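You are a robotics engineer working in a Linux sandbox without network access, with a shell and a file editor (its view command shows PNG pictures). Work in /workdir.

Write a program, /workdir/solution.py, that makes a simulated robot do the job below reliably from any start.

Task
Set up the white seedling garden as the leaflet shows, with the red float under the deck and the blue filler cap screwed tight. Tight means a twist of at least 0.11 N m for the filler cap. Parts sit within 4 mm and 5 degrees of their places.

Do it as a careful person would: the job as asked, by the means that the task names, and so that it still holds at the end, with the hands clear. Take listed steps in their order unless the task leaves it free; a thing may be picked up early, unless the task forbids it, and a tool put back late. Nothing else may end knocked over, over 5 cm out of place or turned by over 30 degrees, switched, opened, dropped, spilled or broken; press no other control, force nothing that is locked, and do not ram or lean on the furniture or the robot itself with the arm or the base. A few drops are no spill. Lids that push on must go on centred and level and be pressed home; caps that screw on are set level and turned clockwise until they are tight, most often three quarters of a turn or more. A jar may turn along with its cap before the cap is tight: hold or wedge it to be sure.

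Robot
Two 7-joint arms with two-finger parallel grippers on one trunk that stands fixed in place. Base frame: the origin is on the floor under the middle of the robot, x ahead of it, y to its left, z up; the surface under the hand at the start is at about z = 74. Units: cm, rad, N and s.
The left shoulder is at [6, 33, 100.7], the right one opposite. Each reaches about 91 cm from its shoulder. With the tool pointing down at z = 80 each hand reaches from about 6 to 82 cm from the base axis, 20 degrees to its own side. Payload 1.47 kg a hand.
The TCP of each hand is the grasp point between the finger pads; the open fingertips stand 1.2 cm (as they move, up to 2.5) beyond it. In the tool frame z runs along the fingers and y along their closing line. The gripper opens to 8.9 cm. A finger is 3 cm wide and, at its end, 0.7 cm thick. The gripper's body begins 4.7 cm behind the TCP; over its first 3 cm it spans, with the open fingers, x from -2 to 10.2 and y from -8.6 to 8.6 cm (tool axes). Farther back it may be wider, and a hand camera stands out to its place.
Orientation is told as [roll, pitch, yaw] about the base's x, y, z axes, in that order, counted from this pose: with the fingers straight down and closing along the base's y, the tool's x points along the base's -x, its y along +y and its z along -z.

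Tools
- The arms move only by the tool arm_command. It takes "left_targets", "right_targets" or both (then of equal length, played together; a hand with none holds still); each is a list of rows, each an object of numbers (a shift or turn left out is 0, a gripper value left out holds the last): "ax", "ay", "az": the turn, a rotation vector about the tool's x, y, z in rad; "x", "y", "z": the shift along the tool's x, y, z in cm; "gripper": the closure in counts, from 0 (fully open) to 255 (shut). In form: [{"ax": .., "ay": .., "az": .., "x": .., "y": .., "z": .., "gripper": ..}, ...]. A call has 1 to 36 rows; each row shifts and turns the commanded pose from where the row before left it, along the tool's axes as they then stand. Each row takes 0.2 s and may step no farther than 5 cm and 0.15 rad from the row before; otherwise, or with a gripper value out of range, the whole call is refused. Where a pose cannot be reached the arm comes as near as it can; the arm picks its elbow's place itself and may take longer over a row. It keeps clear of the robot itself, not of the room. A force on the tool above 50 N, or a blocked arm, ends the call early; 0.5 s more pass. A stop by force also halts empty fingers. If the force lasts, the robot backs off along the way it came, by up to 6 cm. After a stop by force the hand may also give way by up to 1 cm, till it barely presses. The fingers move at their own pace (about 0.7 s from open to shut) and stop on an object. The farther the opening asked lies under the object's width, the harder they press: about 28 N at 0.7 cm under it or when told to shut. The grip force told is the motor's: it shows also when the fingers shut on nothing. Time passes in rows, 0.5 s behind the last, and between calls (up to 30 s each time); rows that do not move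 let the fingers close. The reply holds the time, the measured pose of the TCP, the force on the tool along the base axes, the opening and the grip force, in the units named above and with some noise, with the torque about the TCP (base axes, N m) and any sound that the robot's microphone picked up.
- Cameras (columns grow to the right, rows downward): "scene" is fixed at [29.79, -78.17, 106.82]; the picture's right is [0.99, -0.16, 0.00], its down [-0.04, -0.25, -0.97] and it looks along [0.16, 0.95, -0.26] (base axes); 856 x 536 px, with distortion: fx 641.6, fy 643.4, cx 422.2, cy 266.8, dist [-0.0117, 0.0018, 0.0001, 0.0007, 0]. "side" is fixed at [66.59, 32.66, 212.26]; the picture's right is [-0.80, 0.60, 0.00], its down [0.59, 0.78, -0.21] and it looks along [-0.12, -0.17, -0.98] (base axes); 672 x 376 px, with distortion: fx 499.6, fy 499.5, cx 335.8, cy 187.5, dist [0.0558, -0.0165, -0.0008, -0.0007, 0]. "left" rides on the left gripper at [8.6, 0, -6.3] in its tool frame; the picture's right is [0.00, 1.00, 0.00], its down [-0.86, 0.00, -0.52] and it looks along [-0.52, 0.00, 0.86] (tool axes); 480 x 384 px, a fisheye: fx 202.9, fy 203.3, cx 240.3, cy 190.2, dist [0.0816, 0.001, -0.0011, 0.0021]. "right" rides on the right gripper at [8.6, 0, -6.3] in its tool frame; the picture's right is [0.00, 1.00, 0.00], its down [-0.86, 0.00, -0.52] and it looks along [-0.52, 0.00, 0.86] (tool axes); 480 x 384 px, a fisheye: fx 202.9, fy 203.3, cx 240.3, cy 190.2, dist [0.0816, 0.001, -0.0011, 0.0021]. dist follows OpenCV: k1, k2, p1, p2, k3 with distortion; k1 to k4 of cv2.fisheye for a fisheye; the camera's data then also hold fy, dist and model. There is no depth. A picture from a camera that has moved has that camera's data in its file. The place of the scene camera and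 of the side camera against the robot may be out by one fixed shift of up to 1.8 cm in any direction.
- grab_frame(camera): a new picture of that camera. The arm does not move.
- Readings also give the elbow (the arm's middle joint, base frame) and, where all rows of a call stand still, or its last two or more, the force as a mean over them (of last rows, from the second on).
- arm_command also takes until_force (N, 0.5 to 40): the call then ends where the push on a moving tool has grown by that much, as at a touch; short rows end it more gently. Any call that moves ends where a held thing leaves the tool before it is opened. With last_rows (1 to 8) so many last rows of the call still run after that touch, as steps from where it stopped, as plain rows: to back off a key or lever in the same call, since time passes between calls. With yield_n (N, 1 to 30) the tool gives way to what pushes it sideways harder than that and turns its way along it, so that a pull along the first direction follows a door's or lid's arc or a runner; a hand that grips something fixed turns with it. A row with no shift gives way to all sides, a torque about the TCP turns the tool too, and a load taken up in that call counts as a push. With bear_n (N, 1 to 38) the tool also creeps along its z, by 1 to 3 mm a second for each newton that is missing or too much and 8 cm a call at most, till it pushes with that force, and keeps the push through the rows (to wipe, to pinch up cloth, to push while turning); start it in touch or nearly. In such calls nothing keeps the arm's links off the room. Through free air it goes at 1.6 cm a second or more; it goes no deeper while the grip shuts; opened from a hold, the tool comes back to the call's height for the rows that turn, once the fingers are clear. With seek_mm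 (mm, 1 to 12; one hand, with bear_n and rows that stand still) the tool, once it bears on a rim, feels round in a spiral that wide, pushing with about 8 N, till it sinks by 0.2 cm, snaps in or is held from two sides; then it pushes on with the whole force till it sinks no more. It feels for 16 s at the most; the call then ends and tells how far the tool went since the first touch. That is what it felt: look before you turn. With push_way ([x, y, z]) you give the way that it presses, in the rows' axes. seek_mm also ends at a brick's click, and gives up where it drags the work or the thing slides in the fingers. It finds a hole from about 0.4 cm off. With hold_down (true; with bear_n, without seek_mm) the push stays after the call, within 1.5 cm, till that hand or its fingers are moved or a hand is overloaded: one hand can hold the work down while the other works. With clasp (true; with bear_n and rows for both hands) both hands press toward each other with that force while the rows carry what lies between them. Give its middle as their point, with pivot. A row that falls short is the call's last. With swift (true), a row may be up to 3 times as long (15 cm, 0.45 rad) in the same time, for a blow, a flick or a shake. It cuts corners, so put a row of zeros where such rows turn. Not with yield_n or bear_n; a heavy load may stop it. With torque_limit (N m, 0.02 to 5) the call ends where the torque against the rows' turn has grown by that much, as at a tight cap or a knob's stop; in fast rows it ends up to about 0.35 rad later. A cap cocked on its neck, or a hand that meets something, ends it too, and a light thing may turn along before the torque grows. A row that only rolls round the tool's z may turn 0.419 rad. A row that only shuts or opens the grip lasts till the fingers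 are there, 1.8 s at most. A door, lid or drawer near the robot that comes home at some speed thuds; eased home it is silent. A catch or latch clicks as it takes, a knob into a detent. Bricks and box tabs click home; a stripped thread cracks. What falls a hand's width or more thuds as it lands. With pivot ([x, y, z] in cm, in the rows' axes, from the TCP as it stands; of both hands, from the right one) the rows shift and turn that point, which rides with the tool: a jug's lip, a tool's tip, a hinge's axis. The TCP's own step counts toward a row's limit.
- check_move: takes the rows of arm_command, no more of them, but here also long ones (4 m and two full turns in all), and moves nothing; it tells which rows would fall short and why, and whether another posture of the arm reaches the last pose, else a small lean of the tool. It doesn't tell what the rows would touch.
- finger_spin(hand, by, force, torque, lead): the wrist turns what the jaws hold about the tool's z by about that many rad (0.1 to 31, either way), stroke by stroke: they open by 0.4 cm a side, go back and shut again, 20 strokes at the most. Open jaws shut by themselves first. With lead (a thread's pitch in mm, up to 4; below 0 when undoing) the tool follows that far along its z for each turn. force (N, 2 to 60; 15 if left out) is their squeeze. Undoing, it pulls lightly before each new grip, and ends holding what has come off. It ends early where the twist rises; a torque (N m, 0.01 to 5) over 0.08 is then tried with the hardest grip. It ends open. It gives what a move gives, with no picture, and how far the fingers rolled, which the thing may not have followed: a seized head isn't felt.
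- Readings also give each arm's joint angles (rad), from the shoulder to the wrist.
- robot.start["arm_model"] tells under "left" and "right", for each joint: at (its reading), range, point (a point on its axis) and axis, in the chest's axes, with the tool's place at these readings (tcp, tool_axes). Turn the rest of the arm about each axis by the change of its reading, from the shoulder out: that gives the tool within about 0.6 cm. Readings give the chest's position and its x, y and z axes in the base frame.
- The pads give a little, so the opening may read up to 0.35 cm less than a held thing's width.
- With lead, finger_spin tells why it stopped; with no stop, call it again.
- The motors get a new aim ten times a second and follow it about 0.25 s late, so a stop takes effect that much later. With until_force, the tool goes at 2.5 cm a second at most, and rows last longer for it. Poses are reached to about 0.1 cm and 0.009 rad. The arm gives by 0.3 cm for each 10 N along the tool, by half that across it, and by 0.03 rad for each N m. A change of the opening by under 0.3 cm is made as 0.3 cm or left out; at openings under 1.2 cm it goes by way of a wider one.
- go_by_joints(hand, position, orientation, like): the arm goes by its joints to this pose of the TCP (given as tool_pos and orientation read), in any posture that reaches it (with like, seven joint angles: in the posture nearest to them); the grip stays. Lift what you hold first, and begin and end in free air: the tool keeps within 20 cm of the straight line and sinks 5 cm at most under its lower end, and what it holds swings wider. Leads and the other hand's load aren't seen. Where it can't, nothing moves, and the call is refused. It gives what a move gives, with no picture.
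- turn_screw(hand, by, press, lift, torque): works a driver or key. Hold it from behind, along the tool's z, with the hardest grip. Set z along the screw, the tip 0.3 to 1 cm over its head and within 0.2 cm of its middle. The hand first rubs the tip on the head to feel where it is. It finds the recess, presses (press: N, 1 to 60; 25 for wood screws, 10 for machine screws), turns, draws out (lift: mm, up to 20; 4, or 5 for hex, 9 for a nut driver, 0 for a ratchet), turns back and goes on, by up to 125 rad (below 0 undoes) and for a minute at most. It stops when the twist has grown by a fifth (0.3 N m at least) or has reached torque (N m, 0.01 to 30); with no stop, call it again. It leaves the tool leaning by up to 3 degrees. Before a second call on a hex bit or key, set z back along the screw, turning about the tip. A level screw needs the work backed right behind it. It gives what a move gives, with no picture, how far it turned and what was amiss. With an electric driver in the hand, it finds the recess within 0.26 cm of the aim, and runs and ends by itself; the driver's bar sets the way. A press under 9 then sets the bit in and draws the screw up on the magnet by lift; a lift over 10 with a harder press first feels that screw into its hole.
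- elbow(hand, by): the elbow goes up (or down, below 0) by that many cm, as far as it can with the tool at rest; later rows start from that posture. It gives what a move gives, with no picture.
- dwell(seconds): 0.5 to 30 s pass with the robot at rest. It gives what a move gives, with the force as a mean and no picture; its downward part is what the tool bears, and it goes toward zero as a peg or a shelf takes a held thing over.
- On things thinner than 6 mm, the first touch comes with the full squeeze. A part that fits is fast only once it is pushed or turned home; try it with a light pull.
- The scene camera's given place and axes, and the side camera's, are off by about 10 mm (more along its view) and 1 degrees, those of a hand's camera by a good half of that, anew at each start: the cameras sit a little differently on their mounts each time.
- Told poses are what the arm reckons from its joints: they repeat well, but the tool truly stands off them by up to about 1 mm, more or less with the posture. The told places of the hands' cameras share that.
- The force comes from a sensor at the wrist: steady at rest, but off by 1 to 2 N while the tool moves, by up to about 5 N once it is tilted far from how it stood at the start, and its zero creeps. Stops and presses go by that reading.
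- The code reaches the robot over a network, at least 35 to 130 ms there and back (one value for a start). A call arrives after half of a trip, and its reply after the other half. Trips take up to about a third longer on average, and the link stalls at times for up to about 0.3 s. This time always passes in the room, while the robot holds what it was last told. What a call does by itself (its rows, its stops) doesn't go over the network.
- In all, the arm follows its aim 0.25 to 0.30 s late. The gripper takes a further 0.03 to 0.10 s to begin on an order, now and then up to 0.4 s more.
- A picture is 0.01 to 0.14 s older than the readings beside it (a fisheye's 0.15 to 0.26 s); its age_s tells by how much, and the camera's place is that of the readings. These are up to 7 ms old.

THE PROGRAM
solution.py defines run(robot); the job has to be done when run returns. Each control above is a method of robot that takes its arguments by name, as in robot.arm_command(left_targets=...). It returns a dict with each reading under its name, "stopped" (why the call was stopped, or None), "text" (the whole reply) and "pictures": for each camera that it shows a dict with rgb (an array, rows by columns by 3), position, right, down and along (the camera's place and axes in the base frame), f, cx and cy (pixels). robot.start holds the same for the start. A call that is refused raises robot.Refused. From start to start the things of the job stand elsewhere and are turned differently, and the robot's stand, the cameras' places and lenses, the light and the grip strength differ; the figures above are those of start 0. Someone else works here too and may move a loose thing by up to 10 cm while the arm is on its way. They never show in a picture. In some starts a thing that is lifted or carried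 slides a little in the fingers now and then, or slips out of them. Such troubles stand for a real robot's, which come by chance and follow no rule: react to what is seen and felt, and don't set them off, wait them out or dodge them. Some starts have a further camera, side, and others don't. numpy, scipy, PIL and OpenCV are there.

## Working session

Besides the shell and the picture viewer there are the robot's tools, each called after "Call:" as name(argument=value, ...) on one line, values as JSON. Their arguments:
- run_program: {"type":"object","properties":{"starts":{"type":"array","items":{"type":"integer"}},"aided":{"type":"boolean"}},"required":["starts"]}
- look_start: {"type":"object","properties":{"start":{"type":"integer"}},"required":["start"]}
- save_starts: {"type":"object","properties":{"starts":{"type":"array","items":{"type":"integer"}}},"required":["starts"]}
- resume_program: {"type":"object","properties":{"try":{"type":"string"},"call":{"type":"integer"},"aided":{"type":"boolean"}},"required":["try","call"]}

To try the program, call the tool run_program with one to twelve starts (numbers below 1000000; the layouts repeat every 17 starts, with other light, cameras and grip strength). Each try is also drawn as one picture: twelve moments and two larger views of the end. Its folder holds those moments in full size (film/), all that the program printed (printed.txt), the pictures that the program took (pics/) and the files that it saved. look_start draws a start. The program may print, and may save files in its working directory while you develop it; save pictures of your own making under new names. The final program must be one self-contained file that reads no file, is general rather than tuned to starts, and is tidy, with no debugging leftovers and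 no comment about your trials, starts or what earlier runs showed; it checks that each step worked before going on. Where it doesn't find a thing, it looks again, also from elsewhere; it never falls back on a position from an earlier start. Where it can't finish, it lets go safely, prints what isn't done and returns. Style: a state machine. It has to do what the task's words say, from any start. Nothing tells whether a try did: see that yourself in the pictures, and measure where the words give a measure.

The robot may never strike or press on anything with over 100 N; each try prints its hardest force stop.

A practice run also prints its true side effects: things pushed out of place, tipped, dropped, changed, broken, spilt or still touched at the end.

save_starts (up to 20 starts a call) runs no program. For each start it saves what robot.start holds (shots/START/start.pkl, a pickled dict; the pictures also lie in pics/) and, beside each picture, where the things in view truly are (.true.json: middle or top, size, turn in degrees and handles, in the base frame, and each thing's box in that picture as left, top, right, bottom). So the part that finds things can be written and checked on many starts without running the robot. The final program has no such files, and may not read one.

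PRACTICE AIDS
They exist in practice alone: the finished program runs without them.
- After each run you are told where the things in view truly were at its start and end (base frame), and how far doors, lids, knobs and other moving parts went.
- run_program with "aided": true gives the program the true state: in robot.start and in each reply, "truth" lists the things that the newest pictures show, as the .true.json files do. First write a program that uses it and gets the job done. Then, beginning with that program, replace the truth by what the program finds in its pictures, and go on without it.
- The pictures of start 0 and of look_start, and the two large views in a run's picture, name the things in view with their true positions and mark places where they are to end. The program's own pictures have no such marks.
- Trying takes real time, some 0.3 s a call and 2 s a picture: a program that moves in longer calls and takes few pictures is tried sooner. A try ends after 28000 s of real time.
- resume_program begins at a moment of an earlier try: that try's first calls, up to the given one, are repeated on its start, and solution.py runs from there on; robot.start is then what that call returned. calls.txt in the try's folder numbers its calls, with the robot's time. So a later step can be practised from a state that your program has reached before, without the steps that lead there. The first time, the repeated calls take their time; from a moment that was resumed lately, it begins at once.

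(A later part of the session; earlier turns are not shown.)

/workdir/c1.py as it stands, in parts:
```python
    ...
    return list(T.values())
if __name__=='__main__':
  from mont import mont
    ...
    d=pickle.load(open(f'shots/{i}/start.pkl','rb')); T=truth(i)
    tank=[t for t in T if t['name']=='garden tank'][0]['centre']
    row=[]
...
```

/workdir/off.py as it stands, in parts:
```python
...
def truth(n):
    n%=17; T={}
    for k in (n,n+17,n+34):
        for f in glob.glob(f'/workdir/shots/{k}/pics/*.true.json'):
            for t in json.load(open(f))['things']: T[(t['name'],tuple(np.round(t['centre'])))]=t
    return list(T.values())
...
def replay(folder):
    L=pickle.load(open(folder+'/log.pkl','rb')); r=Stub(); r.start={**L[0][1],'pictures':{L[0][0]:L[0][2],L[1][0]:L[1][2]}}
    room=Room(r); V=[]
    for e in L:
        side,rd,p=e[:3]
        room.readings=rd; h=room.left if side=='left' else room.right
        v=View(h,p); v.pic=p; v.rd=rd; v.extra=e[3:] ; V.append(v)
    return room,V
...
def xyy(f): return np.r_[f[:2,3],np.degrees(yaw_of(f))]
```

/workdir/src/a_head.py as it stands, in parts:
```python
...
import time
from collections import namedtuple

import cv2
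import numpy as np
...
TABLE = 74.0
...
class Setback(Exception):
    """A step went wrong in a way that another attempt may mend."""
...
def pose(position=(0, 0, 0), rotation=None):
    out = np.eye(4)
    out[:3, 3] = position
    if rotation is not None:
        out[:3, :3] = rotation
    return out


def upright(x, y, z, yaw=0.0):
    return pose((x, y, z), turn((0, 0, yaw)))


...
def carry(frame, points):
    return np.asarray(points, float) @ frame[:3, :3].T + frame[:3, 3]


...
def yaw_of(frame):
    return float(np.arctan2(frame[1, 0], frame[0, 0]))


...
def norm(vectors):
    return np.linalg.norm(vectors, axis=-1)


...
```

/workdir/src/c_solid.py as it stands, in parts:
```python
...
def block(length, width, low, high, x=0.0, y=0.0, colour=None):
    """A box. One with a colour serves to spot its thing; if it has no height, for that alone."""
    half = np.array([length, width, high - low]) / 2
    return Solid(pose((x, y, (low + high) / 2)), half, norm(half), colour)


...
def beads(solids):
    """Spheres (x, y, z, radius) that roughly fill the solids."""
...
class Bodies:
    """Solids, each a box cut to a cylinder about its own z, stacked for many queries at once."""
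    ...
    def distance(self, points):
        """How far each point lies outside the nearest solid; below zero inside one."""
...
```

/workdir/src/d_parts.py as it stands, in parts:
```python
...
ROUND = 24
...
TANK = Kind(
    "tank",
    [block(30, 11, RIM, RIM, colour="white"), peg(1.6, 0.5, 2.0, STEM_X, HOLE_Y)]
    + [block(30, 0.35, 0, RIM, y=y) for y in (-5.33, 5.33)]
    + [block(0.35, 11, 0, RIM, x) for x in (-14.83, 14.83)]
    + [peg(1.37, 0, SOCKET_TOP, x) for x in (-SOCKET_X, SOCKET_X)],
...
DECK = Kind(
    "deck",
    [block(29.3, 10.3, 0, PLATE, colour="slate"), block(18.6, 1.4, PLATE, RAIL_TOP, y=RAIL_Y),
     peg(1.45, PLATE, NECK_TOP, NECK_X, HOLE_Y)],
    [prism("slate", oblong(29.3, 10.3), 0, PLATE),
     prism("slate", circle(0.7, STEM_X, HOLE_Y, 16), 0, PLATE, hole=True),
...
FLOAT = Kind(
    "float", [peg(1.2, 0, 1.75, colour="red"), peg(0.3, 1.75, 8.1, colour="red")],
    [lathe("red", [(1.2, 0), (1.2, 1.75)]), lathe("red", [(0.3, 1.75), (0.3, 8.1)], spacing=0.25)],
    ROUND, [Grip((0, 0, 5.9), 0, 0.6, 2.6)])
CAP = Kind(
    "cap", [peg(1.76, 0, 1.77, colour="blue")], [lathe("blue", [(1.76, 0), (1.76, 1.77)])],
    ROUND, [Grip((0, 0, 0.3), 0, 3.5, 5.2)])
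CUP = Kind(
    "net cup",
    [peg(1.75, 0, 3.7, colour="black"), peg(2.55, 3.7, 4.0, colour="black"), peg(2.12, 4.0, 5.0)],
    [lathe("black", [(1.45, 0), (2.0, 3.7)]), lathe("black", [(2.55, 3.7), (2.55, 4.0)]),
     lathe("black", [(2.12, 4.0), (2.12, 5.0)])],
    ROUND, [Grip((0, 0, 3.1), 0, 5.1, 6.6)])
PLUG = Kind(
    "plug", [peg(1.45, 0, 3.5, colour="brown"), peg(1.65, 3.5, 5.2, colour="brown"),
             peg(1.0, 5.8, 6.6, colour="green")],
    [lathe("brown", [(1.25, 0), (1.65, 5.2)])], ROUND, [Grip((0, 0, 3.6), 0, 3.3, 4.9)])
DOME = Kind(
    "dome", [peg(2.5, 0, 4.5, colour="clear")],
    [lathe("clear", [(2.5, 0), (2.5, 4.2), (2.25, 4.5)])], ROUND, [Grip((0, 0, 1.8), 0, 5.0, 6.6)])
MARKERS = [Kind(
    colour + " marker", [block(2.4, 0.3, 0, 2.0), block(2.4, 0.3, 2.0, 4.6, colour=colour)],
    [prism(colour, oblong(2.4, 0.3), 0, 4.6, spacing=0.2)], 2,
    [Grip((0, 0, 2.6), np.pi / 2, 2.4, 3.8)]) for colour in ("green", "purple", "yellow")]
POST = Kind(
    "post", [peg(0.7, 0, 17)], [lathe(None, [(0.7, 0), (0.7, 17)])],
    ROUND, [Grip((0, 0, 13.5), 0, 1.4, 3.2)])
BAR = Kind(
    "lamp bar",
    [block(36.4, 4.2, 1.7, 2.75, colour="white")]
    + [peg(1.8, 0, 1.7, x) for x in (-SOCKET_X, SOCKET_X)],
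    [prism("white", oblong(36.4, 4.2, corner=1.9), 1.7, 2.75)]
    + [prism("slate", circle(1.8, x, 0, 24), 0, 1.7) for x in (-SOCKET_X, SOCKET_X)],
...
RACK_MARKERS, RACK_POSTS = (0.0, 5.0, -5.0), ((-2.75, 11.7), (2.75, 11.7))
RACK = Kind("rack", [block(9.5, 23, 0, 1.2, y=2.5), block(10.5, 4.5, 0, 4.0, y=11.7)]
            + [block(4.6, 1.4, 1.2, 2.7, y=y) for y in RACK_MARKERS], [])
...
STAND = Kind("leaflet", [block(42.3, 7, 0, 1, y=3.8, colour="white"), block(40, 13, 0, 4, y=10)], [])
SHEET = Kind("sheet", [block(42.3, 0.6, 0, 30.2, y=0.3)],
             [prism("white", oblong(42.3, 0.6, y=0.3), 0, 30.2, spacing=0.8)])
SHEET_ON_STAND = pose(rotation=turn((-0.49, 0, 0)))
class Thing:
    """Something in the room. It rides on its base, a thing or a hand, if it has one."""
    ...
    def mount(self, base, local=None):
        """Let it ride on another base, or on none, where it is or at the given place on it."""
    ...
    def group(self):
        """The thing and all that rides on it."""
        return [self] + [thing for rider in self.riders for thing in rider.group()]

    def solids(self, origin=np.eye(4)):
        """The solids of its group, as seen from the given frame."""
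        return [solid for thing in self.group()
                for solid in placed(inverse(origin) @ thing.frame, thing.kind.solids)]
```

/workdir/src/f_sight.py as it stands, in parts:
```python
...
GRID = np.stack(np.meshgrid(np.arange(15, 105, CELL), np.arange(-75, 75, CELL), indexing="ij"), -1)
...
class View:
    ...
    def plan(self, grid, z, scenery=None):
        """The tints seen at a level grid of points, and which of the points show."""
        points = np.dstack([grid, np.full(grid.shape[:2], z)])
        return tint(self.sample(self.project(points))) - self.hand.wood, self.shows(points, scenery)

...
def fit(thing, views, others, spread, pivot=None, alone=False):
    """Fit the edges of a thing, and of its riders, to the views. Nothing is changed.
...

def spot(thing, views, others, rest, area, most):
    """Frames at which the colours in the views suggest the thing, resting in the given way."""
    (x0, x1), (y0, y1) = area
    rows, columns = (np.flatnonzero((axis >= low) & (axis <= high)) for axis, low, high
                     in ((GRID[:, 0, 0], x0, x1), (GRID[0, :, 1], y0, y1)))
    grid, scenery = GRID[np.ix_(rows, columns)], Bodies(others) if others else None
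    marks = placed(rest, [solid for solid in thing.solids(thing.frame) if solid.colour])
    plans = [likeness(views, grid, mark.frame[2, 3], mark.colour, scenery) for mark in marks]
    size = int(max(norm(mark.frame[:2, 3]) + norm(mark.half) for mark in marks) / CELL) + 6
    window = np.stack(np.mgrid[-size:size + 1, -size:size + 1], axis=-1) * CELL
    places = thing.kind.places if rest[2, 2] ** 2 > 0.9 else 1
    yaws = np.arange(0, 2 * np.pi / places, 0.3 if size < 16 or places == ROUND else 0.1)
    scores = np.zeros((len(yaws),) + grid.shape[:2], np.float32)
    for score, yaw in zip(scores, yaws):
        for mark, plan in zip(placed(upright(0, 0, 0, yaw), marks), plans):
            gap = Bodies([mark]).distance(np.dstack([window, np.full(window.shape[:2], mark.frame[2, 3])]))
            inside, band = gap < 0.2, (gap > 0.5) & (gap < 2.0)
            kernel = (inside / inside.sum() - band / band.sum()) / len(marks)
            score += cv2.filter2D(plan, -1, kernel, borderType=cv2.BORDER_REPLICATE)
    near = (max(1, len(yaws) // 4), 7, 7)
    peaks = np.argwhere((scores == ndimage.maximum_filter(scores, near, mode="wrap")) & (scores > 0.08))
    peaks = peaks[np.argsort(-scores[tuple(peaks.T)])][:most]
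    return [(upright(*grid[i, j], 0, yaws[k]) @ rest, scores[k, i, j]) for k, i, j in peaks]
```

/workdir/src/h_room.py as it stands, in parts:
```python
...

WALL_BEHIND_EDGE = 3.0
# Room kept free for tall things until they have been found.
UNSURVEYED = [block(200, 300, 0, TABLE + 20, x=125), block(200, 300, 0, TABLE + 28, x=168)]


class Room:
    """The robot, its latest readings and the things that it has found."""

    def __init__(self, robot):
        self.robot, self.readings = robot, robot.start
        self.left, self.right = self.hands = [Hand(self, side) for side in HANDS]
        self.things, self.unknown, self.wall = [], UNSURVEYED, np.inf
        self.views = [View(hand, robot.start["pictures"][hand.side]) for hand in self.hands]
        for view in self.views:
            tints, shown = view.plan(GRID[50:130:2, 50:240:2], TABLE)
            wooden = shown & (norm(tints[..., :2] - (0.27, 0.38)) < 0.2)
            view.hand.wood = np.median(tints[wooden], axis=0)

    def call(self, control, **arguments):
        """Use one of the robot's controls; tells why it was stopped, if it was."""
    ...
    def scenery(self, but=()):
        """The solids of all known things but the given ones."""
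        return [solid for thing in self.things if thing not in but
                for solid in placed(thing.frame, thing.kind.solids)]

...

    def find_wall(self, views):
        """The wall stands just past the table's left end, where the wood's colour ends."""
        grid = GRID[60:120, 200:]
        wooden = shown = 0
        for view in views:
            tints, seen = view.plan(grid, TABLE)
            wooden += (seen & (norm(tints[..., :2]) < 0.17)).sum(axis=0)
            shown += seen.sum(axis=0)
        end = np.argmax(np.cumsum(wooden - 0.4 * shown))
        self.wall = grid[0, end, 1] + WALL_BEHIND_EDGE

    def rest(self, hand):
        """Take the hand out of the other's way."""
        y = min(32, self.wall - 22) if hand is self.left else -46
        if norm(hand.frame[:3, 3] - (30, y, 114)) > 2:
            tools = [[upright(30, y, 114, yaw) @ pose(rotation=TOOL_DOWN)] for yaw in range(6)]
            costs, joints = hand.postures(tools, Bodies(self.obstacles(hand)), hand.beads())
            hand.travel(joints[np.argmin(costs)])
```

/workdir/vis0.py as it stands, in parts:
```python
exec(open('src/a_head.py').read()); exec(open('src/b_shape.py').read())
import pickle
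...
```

```bash
cd /workdir && python3 - <<'E'
s=open('src/h_room.py').read()
s=s.replace("self.things, self.unknown, self.wall = [], UNSURVEYED, np.inf","self.things, self.unknown, self.top = [], UNSURVEYED, None")
old=s[s.index("    def find_wall"):s.index("    def rest(")]
new='''    def find_table(self, views):
        """Find the table top's extent, where the wood's colour ends; the wall is at its left."""
        wooden = shown = 0
        for view in views:
            tints, seen = view.plan(GRID, TABLE)
            wooden += seen & (norm(tints[..., :2]) < 0.17) & (tints[..., 2] > -0.2)
            shown += seen
        evidence = wooden - 0.4 * shown
        left = 200 + np.argmax(np.cumsum(evidence[60:120, 200:].sum(axis=0)))
        depth = np.cumsum(evidence[:, left - 40:left - 4].sum(axis=1))
        front, back = np.argmin(depth[:80]), np.argmax(depth)
        self.top = np.array([GRID[[front, back], 0, 0], GRID[0, [0, left], 1]])

    @property
    def wall(self):
        return self.top[1, 1] + WALL_BEHIND_EDGE

    def measure(self, thing, views, spread, **options):
        """Fit a thing to the views, and move it there if it is found."""
        match = fit(thing, views, self.scenery(thing.group()), spread, **options)
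        found = match.share > FOUND and match.count > 15
        if found:
            thing.frame = match.frame
        self.report(thing, match)
        return found

    def report(self, thing, match):
        pass

    def find(self, thing, views, area=None, rests=(STANDING,), tries=5):
        """The matches, best first, for places where a thing like this one seems to be."""
        others, frame = self.scenery(thing.group()), thing.frame
        taken, matches = Bodies(others + [block(1, 1, 0, 1)]), []
        doubt = 0.5 if thing.kind.places == ROUND else 1.0
        for rest in rests:
            spots = spot(thing, views, others, rest, self.top if area is None else area)
            free = (spot_ for spot_ in spots if taken.distance(carry(
                spot_[0], beads(thing.solids(thing.frame))[:, :3])).min() > 0.2)
            for thing.frame, score in islice(free, tries):
                spread = (doubt, doubt, 0, 0, 0, 0.06 * (thing.kind.places < ROUND or rest[2, 2] < 0.9))
                match = fit(thing, views, others, np.array(spread), pivot=pose(thing.frame[:3, 3]))
                if match.share > FOUND and match.count > 30:
                    matches.append((match.share * score ** 0.3, match))
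        thing.frame = frame
        return [match for _, match in sorted(matches, key=lambda pair: -pair[0])]

    def add(self, make, views, count=1, **options):
        """Find up to so many things of a sort, and take them into the room."""
        added = []
        for match in self.find(make(), views, tries=4 + 2 * count, **options):
            if len(added) < count:
                thing = make()
                thing.frame = match.frame
                if not self.things or Bodies(self.scenery()).distance(beads(thing.solids())[:, :3]).min() > 0.2:
                    self.report(thing, match)
                    self.things += thing.group()
                    added.append(thing)
        return added

    def orient(self, thing, views, spread):
        """Settle which way round a nearly symmetrical thing stands."""
        matches = []
        for thing.frame in (thing.frame, thing.frame @ upright(0, 0, 0, np.pi)):
            matches.append(fit(thing, views, self.scenery([thing]), spread))
        thing.frame = max(matches, key=lambda match: match.share).frame

    def calibrate(self, hand, deck, views, deck_doubt):
        """Find how the hand's camera truly sits, from views of the deck from several sides."""
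        views = [view for view in views if view.hand is hand]
        spread = with_mount(deck_doubt)
        for batch in [[view] for view in views] + [views]:
            if batch is views:
                spread = with_mount(0.1, 0.3)
            match = fit(deck, batch, self.scenery([deck]), spread)
            if match.share > 0.6:
                deck.frame, hand.correction, spread = match.frame, match.correction, match.spread
        self.report(deck, match)
        if match.share < 0.6:
            raise Setback(f"the {hand.side} camera's pictures of the deck don't agree")
        hand.doubt = 0.2

'''
s=s.replace(old,new)
s=s.replace('''WALL_BEHIND_EDGE = 3.0
''','''WALL_BEHIND_EDGE = 3.0
STANDING = pose((0, 0, TABLE))
FOUND = 0.4
''')
s=s.replace('''class Room:''','''def with_mount(shift, share=1.0):
    """The spread of a standing thing's place together with that of a camera's mount."""
    return np.diag([shift, shift, 0, 0, 0, 0.06 * shift] + [0.4 * share] * 3
                   + [0.01 * share] * 3)[:, [0, 1, 5, 6, 7, 8, 9, 10, 11]]


class Room:''')
s=s.replace('''            view.hand.wood = np.median(tints[wooden], axis=0)
''','''            view.hand.wood = np.median(tints[wooden], axis=0)
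        self.find_table(self.views[:1])
''')
open('src/h_room.py','w').write(s)
s=open('src/f_sight.py').read()
s=s.replace("def spot(thing, views, others, rest, area, most):","def spot(thing, views, others, rest, area):").replace("[:most]\n","[:200]\n").replace("borderType=cv2.BORDER_REPLICATE","borderType=cv2.BORDER_REFLECT")
open('src/f_sight.py','w').write(s)
s=open('src/a_head.py').read()
s=s.replace("from collections import namedtuple\n","from collections import namedtuple\nfrom itertools import islice\n")
open('src/a_head.py','w').write(s)
s=open('src/d_parts.py').read()
s=s.rstrip()+'''


def loaded_rack():
    rack = Thing(RACK)
    for kind, y in zip(MARKERS, RACK_MARKERS):
        Thing(kind, pose((0, y, 1.2)), rack)
    for x, y in RACK_POSTS:
        Thing(POST, pose((x, y, 1.0)), rack)
    return rack


def leaflet():
    return Thing(SHEET, SHEET_ON_STAND, Thing(STAND)).base

'''
open('src/d_parts.py','w').write(s)
E
cat > t1.py <<'E'
from off import *
def prep(n,run='007'):
    room,V=replay(glob.glob(f'runs/*_start{n}')[0])
    deck=Thing(DECK); deck.frame=spot(deck,V,[],STANDING,((20,80),(-40,40)))[0][0]
    room.orient(deck,V[2:3],with_mount(1)); room.things.append(deck)
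    room.calibrate(room.right,deck,V,1); room.calibrate(room.left,deck,V,.1); room.find_table([v for v in V if v.hand is room.left])
    return room,V
if __name__=='__main__':
  for n in map(int,sys.argv[1:]):
    room,V=prep(n); T=truth(n); t0=time.time(); o=f'{n} {room.top.ravel()}'
    M=[]; room.report=lambda t,m:M.append(m)
    for name,make,cnt in [('',lambda:Thing(BAR),1),('garden tank',lambda:Thing(TANK),1),('kale marker',loaded_rack,1),('',leaflet,2),('level float',lambda:Thing(FLOAT),1),('',lambda:Thing(CAP),1),('net cup',lambda:Thing(CUP),3),('seedling plug',lambda:Thing(PLUG),3),('clear dome',lambda:Thing(DOME),3)]:
        M.clear(); A=room.add(make,V,cnt); tr=[x['centre'][:2] for x in T if x['name']==name]; o+=' '+make().name[:4]
        for t,m in zip(A,M):
            if t.kind is TANK: room.orient(t,V,np.array([.3,.3,0,0,0,.02])); o+=f" {np.degrees(yaw_of(t.frame)):.0f}"
            e=min([norm(m.frame[:2,3]-np.array(c)) for c in tr]+[99])
            if e>.5 or m.share<.55: o+=f" {m.share:.2f}"+(f"[{e:.2f}]" if e<2 else f"{xyy(m.frame)[:2+(t.kind.places<ROUND)].round(0).astype(int).tolist()}".replace(' ',''))
        if len(A)<cnt: o+=' MISSING'
    print(o,round(time.time()-t0))
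E
(python3 t1.py 51 52 53 54 55 56 > o1.txt & python3 t1.py 57 58 59 60 61 62 > o2.txt; wait); cat o1.txt o2.txt
```

```text
51 [ 25.   93.5 -75.   56.5] lamp 0.84[44,-1,90] tank 82 rack leaf 0.77[71,1,-93] 0.71[70,-54,-90] floa cap 0.93[37,-30] net  plug dome 16
52 [ 29.5  98.  -75.   46.5] lamp 0.78[51,-9,88] tank -88 rack leaf 0.68[76,-9,-97] 0.47[76,-62,-90] floa cap 0.96[38,-42] net  plug dome 0.51[0.20] 15
53 [ 34.5 103.  -75.   46.5] lamp 0.81[56,-10,90] tank -93 rack leaf 0.71[80,-15,-95] 0.68[80,-75,-90] floa cap 0.95[38,-32] net  plug dome 0.53[0.15] 0.49[0.22] 15
54 [ 34.5 103.  -75.   51.5] lamp 0.88[55,-4,87] tank -98 rack leaf 0.72[79,-3,-94] MISSING floa cap 0.91[86,-32] net  plug dome 16
55 [ 29.5  98.  -75.   61.5] lamp 0.82[51,5,90] tank -84 rack leaf 0.76[77,5,-92] 0.68[75,-49,-90] floa cap 0.92[37,-21] net  plug dome 16
56 [ 34.5 103.5 -75.   56.5] lamp 0.81[54,-2,90] tank -86 rack leaf 0.76[80,-1,-89] 0.60[80,-54,-91] floa cap 0.91[46,-27] net  plug dome 0.41[104,22] 15
57 [ 39.5 104.5 -75.   61.5] lamp 0.76[62,9,88] tank -90 rack leaf 0.64[86,-49,-91] MISSING floa cap 0.92[48,-22] net  plug dome 0.55[0.22] 15
58 [ 19.5  88.5 -75.   46.5] lamp 0.79[40,-10,93] tank -87 rack leaf 0.66[65,-75,-90] 0.58[63,-16,-94] floa cap 0.91[26,-38] net  0.55[0.13] plug dome 16
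59 [ 35.  103.  -75.   51.5] lamp 0.70[54,-2,89] tank -91 rack leaf 0.65[73,-2,-92] 0.63[81,-59,-90] floa cap 0.94[42,-26] net  plug dome 0.51[0.17] 15
60 [ 25.   93.  -75.   46.5] lamp 0.81[44,-9,88] tank -93 rack leaf 0.63[66,-4,-92] 0.41[92,-51,-1] floa cap 0.93[35,-41] net  plug dome 0.49[0.36] 0.41[0.33] 16
61 [ 29.5  98.  -75.   46.5] lamp 0.78[48,-8,91] tank -84 rack leaf 0.61[77,-11,-87] 0.48[76,-61,-90] floa cap 0.95[37,-30] net  plug dome 15
62 [ 34.5 103.  -75.   61.5] lamp 0.83[56,9,96] tank -85 rack leaf 0.76[81,4,-89] 0.69[81,-49,-91] floa cap 0.94[43,-27] net  plug dome 16
```

```bash
cd /workdir && ls -la . src dev && cat build.sh && cat src/a_head.py src/b_shape.py src/c_solid.py
```

```text
.:
total 164
drwxr-xr-x 10 agent agent  4096 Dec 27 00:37 .
drwxr-xr-x 22 root  root   4096 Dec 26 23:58 ..
drwxr-xr-x  2 agent agent  4096 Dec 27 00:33 __pycache__
-rw-r--r--  1 agent agent  4225 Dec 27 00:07 base0.py
-rwxr-xr-x  1 agent agent   486 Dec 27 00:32 build.sh
-rw-r--r--  1 agent agent  1036 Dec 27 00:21 c1.py
drwxr-xr-x  2 agent agent  4096 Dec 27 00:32 dev
-rw-r--r--  1 agent agent  1280 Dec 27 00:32 fake.py
-rw-r--r--  1 agent agent  3397 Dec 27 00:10 lib.py
-rw-r--r--  1 agent agent  1300 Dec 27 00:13 m1.py
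-rw-r--r--  1 agent agent  2821 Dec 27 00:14 m2.py
-rw-r--r--  1 agent agent  2009 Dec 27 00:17 m3.py
-rw-r--r--  1 agent agent   936 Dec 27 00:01 mont.py
-rw-r--r--  1 agent agent   881 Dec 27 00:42 o1.txt
-rw-r--r--  1 agent agent   892 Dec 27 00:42 o2.txt
-rw-r--r--  1 agent agent  1424 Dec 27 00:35 off.py
-rw-r--r--  1 agent agent   893 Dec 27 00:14 p004.pkl
drwxr-xr-x  2 agent agent  4096 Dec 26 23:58 pics
drwxr-xr-x 18 agent agent  4096 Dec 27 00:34 runs
drwxr-xr-x 39 agent agent  4096 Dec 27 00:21 shots
-rw-r--r--  1 agent agent 46266 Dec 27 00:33 solution.py
drwxr-xr-x  2 agent agent  4096 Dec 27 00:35 src
drwxr-xr-x  3 agent agent  4096 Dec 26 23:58 start0
-rw-r--r--  1 agent agent  1462 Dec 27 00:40 t1.py
-rw-r--r--  1 agent agent   287 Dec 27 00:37 t2.py
drwxr-xr-x  2 agent agent  4096 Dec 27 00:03 v
-rw-r--r--  1 agent agent  5981 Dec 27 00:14 vis0.py

dev:
total 16
drwxr-xr-x  2 agent agent 4096 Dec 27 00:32 .
drwxr-xr-x 10 agent agent 4096 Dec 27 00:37 ..
-rw-r--r--  1 agent agent 1432 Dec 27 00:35 log.py
-rw-r--r--  1 agent agent  504 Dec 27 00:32 survey.py

src:
total 68
drwxr-xr-x  2 agent agent  4096 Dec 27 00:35 .
drwxr-xr-x 10 agent agent  4096 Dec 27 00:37 ..
-rw-r--r--  1 agent agent  2133 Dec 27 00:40 a_head.py
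-rw-r--r--  1 agent agent  3484 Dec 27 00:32 b_shape.py
-rw-r--r--  1 agent agent  3173 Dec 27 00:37 c_solid.py
-rw-r--r--  1 agent agent  6387 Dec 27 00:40 d_parts.py
-rw-r--r--  1 agent agent  6358 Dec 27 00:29 e_arm.py
-rw-r--r--  1 agent agent 10857 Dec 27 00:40 f_sight.py
-rw-r--r--  1 agent agent  9805 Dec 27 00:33 g_hand.py
-rw-r--r--  1 agent agent  6574 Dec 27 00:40 h_room.py
#!/bin/bash
# build.sh [dev files...] : concatenates src/*.py (+ dev files) into solution.py
cd /workdir; cat src/*.py "$@" | cat -s > /tmp/s.py
python3 - <<'P'
import re
s=open('/tmp/s.py').read()
s=re.sub(r'\n+(?=(def |class |# -----))',lambda m:'\n\n\n',s)
s=re.sub(r'(# -----[^\n]*)\n+(?=def |class )',r'\1\n\n',s)
s=re.sub(r'(\n    [^\n]*\n)\n(?=[A-Z#])',r'\1\n\n',s)
open('/workdir/solution.py','w').write(s.rstrip()+'\n')
P
python3 -m py_compile solution.py && wc -l solution.py
"""Assemble the seedling garden as its leaflet shows.

A state machine takes the leaflet's steps in order: float, deck, filler cap, net cups, plugs,
domes, markers, posts, lamp bar. Parts are found and measured by fitting their shapes to the
hand cameras' pictures, and each step is checked before the next begins. Units: cm, rad, N.
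"""
import time
from collections import namedtuple
from itertools import islice

import cv2
import numpy as np
from scipy import ndimage
from scipy.sparse.csgraph import dijkstra
from scipy.spatial.transform import Rotation

TABLE = 74.0
UP = np.array([0.0, 0.0, 1.0])
TOOL_DOWN = np.diag([-1.0, 1.0, -1.0])
HANDS = ("left", "right")


class Setback(Exception):
    """A step went wrong in a way that another attempt may mend."""


# ---------------------------------------------------------------- poses (4 x 4 matrices)

def turn(vector):
    """The rotation matrix of a rotation vector."""
    return cv2.Rodrigues(np.asarray(vector, float))[0]


def turn_of(matrix):
    """The rotation vector of a rotation matrix or pose."""
    return Rotation.from_matrix(matrix[:3, :3]).as_rotvec()


def pose(position=(0, 0, 0), rotation=None):
    out = np.eye(4)
    out[:3, 3] = position
    if rotation is not None:
        out[:3, :3] = rotation
    return out


def upright(x, y, z, yaw=0.0):
    return pose((x, y, z), turn((0, 0, yaw)))


def nudge(six):
    """The pose of three shifts and a rotation vector."""
    return pose(six[:3], turn(six[3:]))


def inverse(frame):
    return pose(-frame[:3, :3].T @ frame[:3, 3], frame[:3, :3].T)


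def carry(frame, points):
    return np.asarray(points, float) @ frame[:3, :3].T + frame[:3, 3]


def raised(frame, height):
    return pose((0, 0, height)) @ frame


def yaw_of(frame):
    return float(np.arctan2(frame[1, 0], frame[0, 0]))


def lean_of(frame):
    return float(np.arccos(np.clip(frame[2, 2], -1, 1)))


def wrap(angle, period=2 * np.pi):
    return (angle + period / 2) % period - period / 2


def norm(vectors):
    return np.linalg.norm(vectors, axis=-1)


def unit(vectors):
    return vectors / (norm(vectors)[..., None] + 1e-12)


# ---------------------------------------------------------------- shapes as sampled edges

def circle(radius, x=0.0, y=0.0, count=40):
    angle = np.arange(count) * 2 * np.pi / count
    return np.c_[x + radius * np.cos(angle), y + radius * np.sin(angle)]


def oblong(length, width, x=0.0, y=0.0, corner=0.0):
    """A rectangle's outline, anticlockwise, with rounded corners."""
    points = []
    for k, (sx, sy) in enumerate(((1, 1), (-1, 1), (-1, -1), (1, -1))):
        steps = np.linspace(0.02, 0.98, 3 + int(4 * corner)) if corner else np.array([0.5])
        angle = (k + steps) * np.pi / 2
        points.append(np.c_[x + sx * (length / 2 - corner) + corner * np.cos(angle),
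                            y + sy * (width / 2 - corner) + corner * np.sin(angle)])
    return np.vstack(points)


class Edges:
    """Points on a shape's edges, each with its tangent and the normals of its two faces.

    An edge counts where it is on the shape's outline; a painted one wherever its first face
    shows. colour names what is expected on the inner side of the edge; None allows anything.
    """

    def __init__(self, colour, starts, ends, first, second, painted=False, spacing=0.4):
        counts = np.maximum(1, np.round(norm(ends - starts) / spacing).astype(int))
        index = np.repeat(np.arange(len(starts)), counts)
        share = np.concatenate([(np.arange(n) + 0.5) / n for n in counts])[:, None]
        self.colour, self.painted = colour, painted
        self.points = starts[index] + share * (ends - starts)[index]
        self.tangents = unit(ends - starts)[index]
        self.first, self.second = first[index], second[index]

    def seen_from(self, eye):
        """The visible points, their tangents and the ways that lead out of the colour."""
        one = np.sum(self.first * (eye - self.points), axis=1) > 0
        two = np.sum(self.second * (eye - self.points), axis=1) > 0
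        keep = one if self.painted else one != two
        outward = self.second if self.painted else self.first + self.second
        return self.points[keep], self.tangents[keep], outward[keep]


def loft(colour, rings, hole=False, spacing=0.4):
    """The edges of a solid, or of a hole, through outlines at rising heights."""
    grid = np.array([np.c_[outline, np.full(len(outline), z)] for outline, z in rings])
    ahead = np.roll(grid, -1, axis=1)
    sides = unit(np.cross(ahead[:-1] - grid[:-1], grid[1:] - grid[:-1])) * (-1 if hole else 1)
    lid = np.broadcast_to(UP, grid[:1].shape)
    faces = np.concatenate([-lid, sides, lid])
    groups = [(grid, ahead, faces[:-1], faces[1:])]
    if not hole:
        groups.append((grid[:-1], grid[1:], np.roll(sides, 1, axis=1), sides))
    columns = [np.vstack([group[k].reshape(-1, 3) for group in groups]) for k in range(4)]
    return Edges(colour, *columns, spacing=spacing)


def prism(colour, outline, low, high, **options):
    return loft(colour, [(outline, low), (outline, high)], **options)


def lathe(colour, profile, x=0.0, y=0.0, **options):
    return loft(colour, [(circle(radius, x, y), z) for radius, z in profile], **options)


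def painted(colour, outline, z, spacing=0.25):
    """A level outline, seen from above, that has the colour inside."""
    starts = np.c_[outline, np.full(len(outline), z)]
    ends = np.roll(starts, -1, axis=0)
    return Edges(colour, starts, ends, np.broadcast_to(UP, starts.shape),
                 unit(np.cross(ends - starts, UP)), painted=True, spacing=spacing)



# ---------------------------------------------------------------- shapes as solids

Solid = namedtuple("Solid", "frame half radius colour")


def block(length, width, low, high, x=0.0, y=0.0, colour=None):
    """A box. One with a colour serves to spot its thing; if it has no height, for that alone."""
    half = np.array([length, width, high - low]) / 2
    return Solid(pose((x, y, (low + high) / 2)), half, norm(half), colour)


def peg(radius, low, high, x=0.0, y=0.0, colour=None):
    return block(2 * radius, 2 * radius, low, high, x, y, colour)._replace(radius=radius)


def placed(frame, solids):
    return [solid._replace(frame=frame @ solid.frame) for solid in solids]


def beads(solids):
    """Spheres (x, y, z, radius) that roughly fill the solids."""
    rows = []
    for frame, half, _, _ in (solid for solid in solids if solid.half[2]):
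        size = np.clip(half.min(), 0.8, 2.6)
        axes = [np.linspace(-1, 1, int(np.ceil(h / size / 1.3))) * max(h - size, 0) for h in half]
        centres = np.stack(np.meshgrid(*axes), axis=-1).reshape(-1, 3)
        rows.append(np.c_[carry(frame, centres), np.full(len(centres), size)])
    return np.vstack(rows)


class Bodies:
    """Solids, each a box cut to a cylinder about its own z, stacked for many queries at once."""

    def __init__(self, solids):
        solids = [solid for solid in solids if solid.half[2]] or solids
        self.inward = np.array([inverse(solid.frame)[:3] for solid in solids], np.float32)
        self.halves = np.array([solid.half for solid in solids], np.float32).T[..., None]
        self.radii = np.array([solid.radius for solid in solids], np.float32)[:, None]

    def local(self, points):
        """The points' x, y and z in every solid's own frame."""
        flat = np.reshape(points, (-1, 3)).astype(np.float32)
        return (self.inward[..., :3] @ flat.T + self.inward[..., 3:]).swapaxes(0, 1)

    def distance(self, points):
        """How far each point lies outside the nearest solid; below zero inside one."""
        local = self.local(points)
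        x, y, z = np.abs(local) - self.halves
        side = np.hypot(np.maximum(x, 0), np.maximum(y, 0)) + np.minimum(np.maximum(x, y), 0)
        side = np.maximum(side, np.hypot(local[0], local[1]) - self.radii)
        gap = np.hypot(np.maximum(side, 0), np.maximum(z, 0)) + np.minimum(np.maximum(side, z), 0)
        return gap.min(axis=0).reshape(np.shape(points)[:-1])

    def hide(self, eye, points, slack=0.1):
        """Which points have a solid between themselves and the eye."""
        start = self.local(eye)
        ray = self.local(points) - start + 1e-6
        one, two = (slack - self.halves - start) / ray, (self.halves - slack - start) / ray
        a = ray[0] ** 2 + ray[1] ** 2
        b = start[0] * ray[0] + start[1] * ray[1]
        c = start[0] ** 2 + start[1] ** 2 - (self.radii - slack) ** 2
        root = np.sqrt(np.maximum(b * b - a * c, 0))
        enter = np.maximum(np.minimum(one, two).max(axis=0), (-b - root) / a)
        leave = np.minimum(np.maximum(one, two).min(axis=0), (-b + root) / a)
        return ((enter < leave) & (enter > 0) & (leave < 1)).any(axis=0)
```

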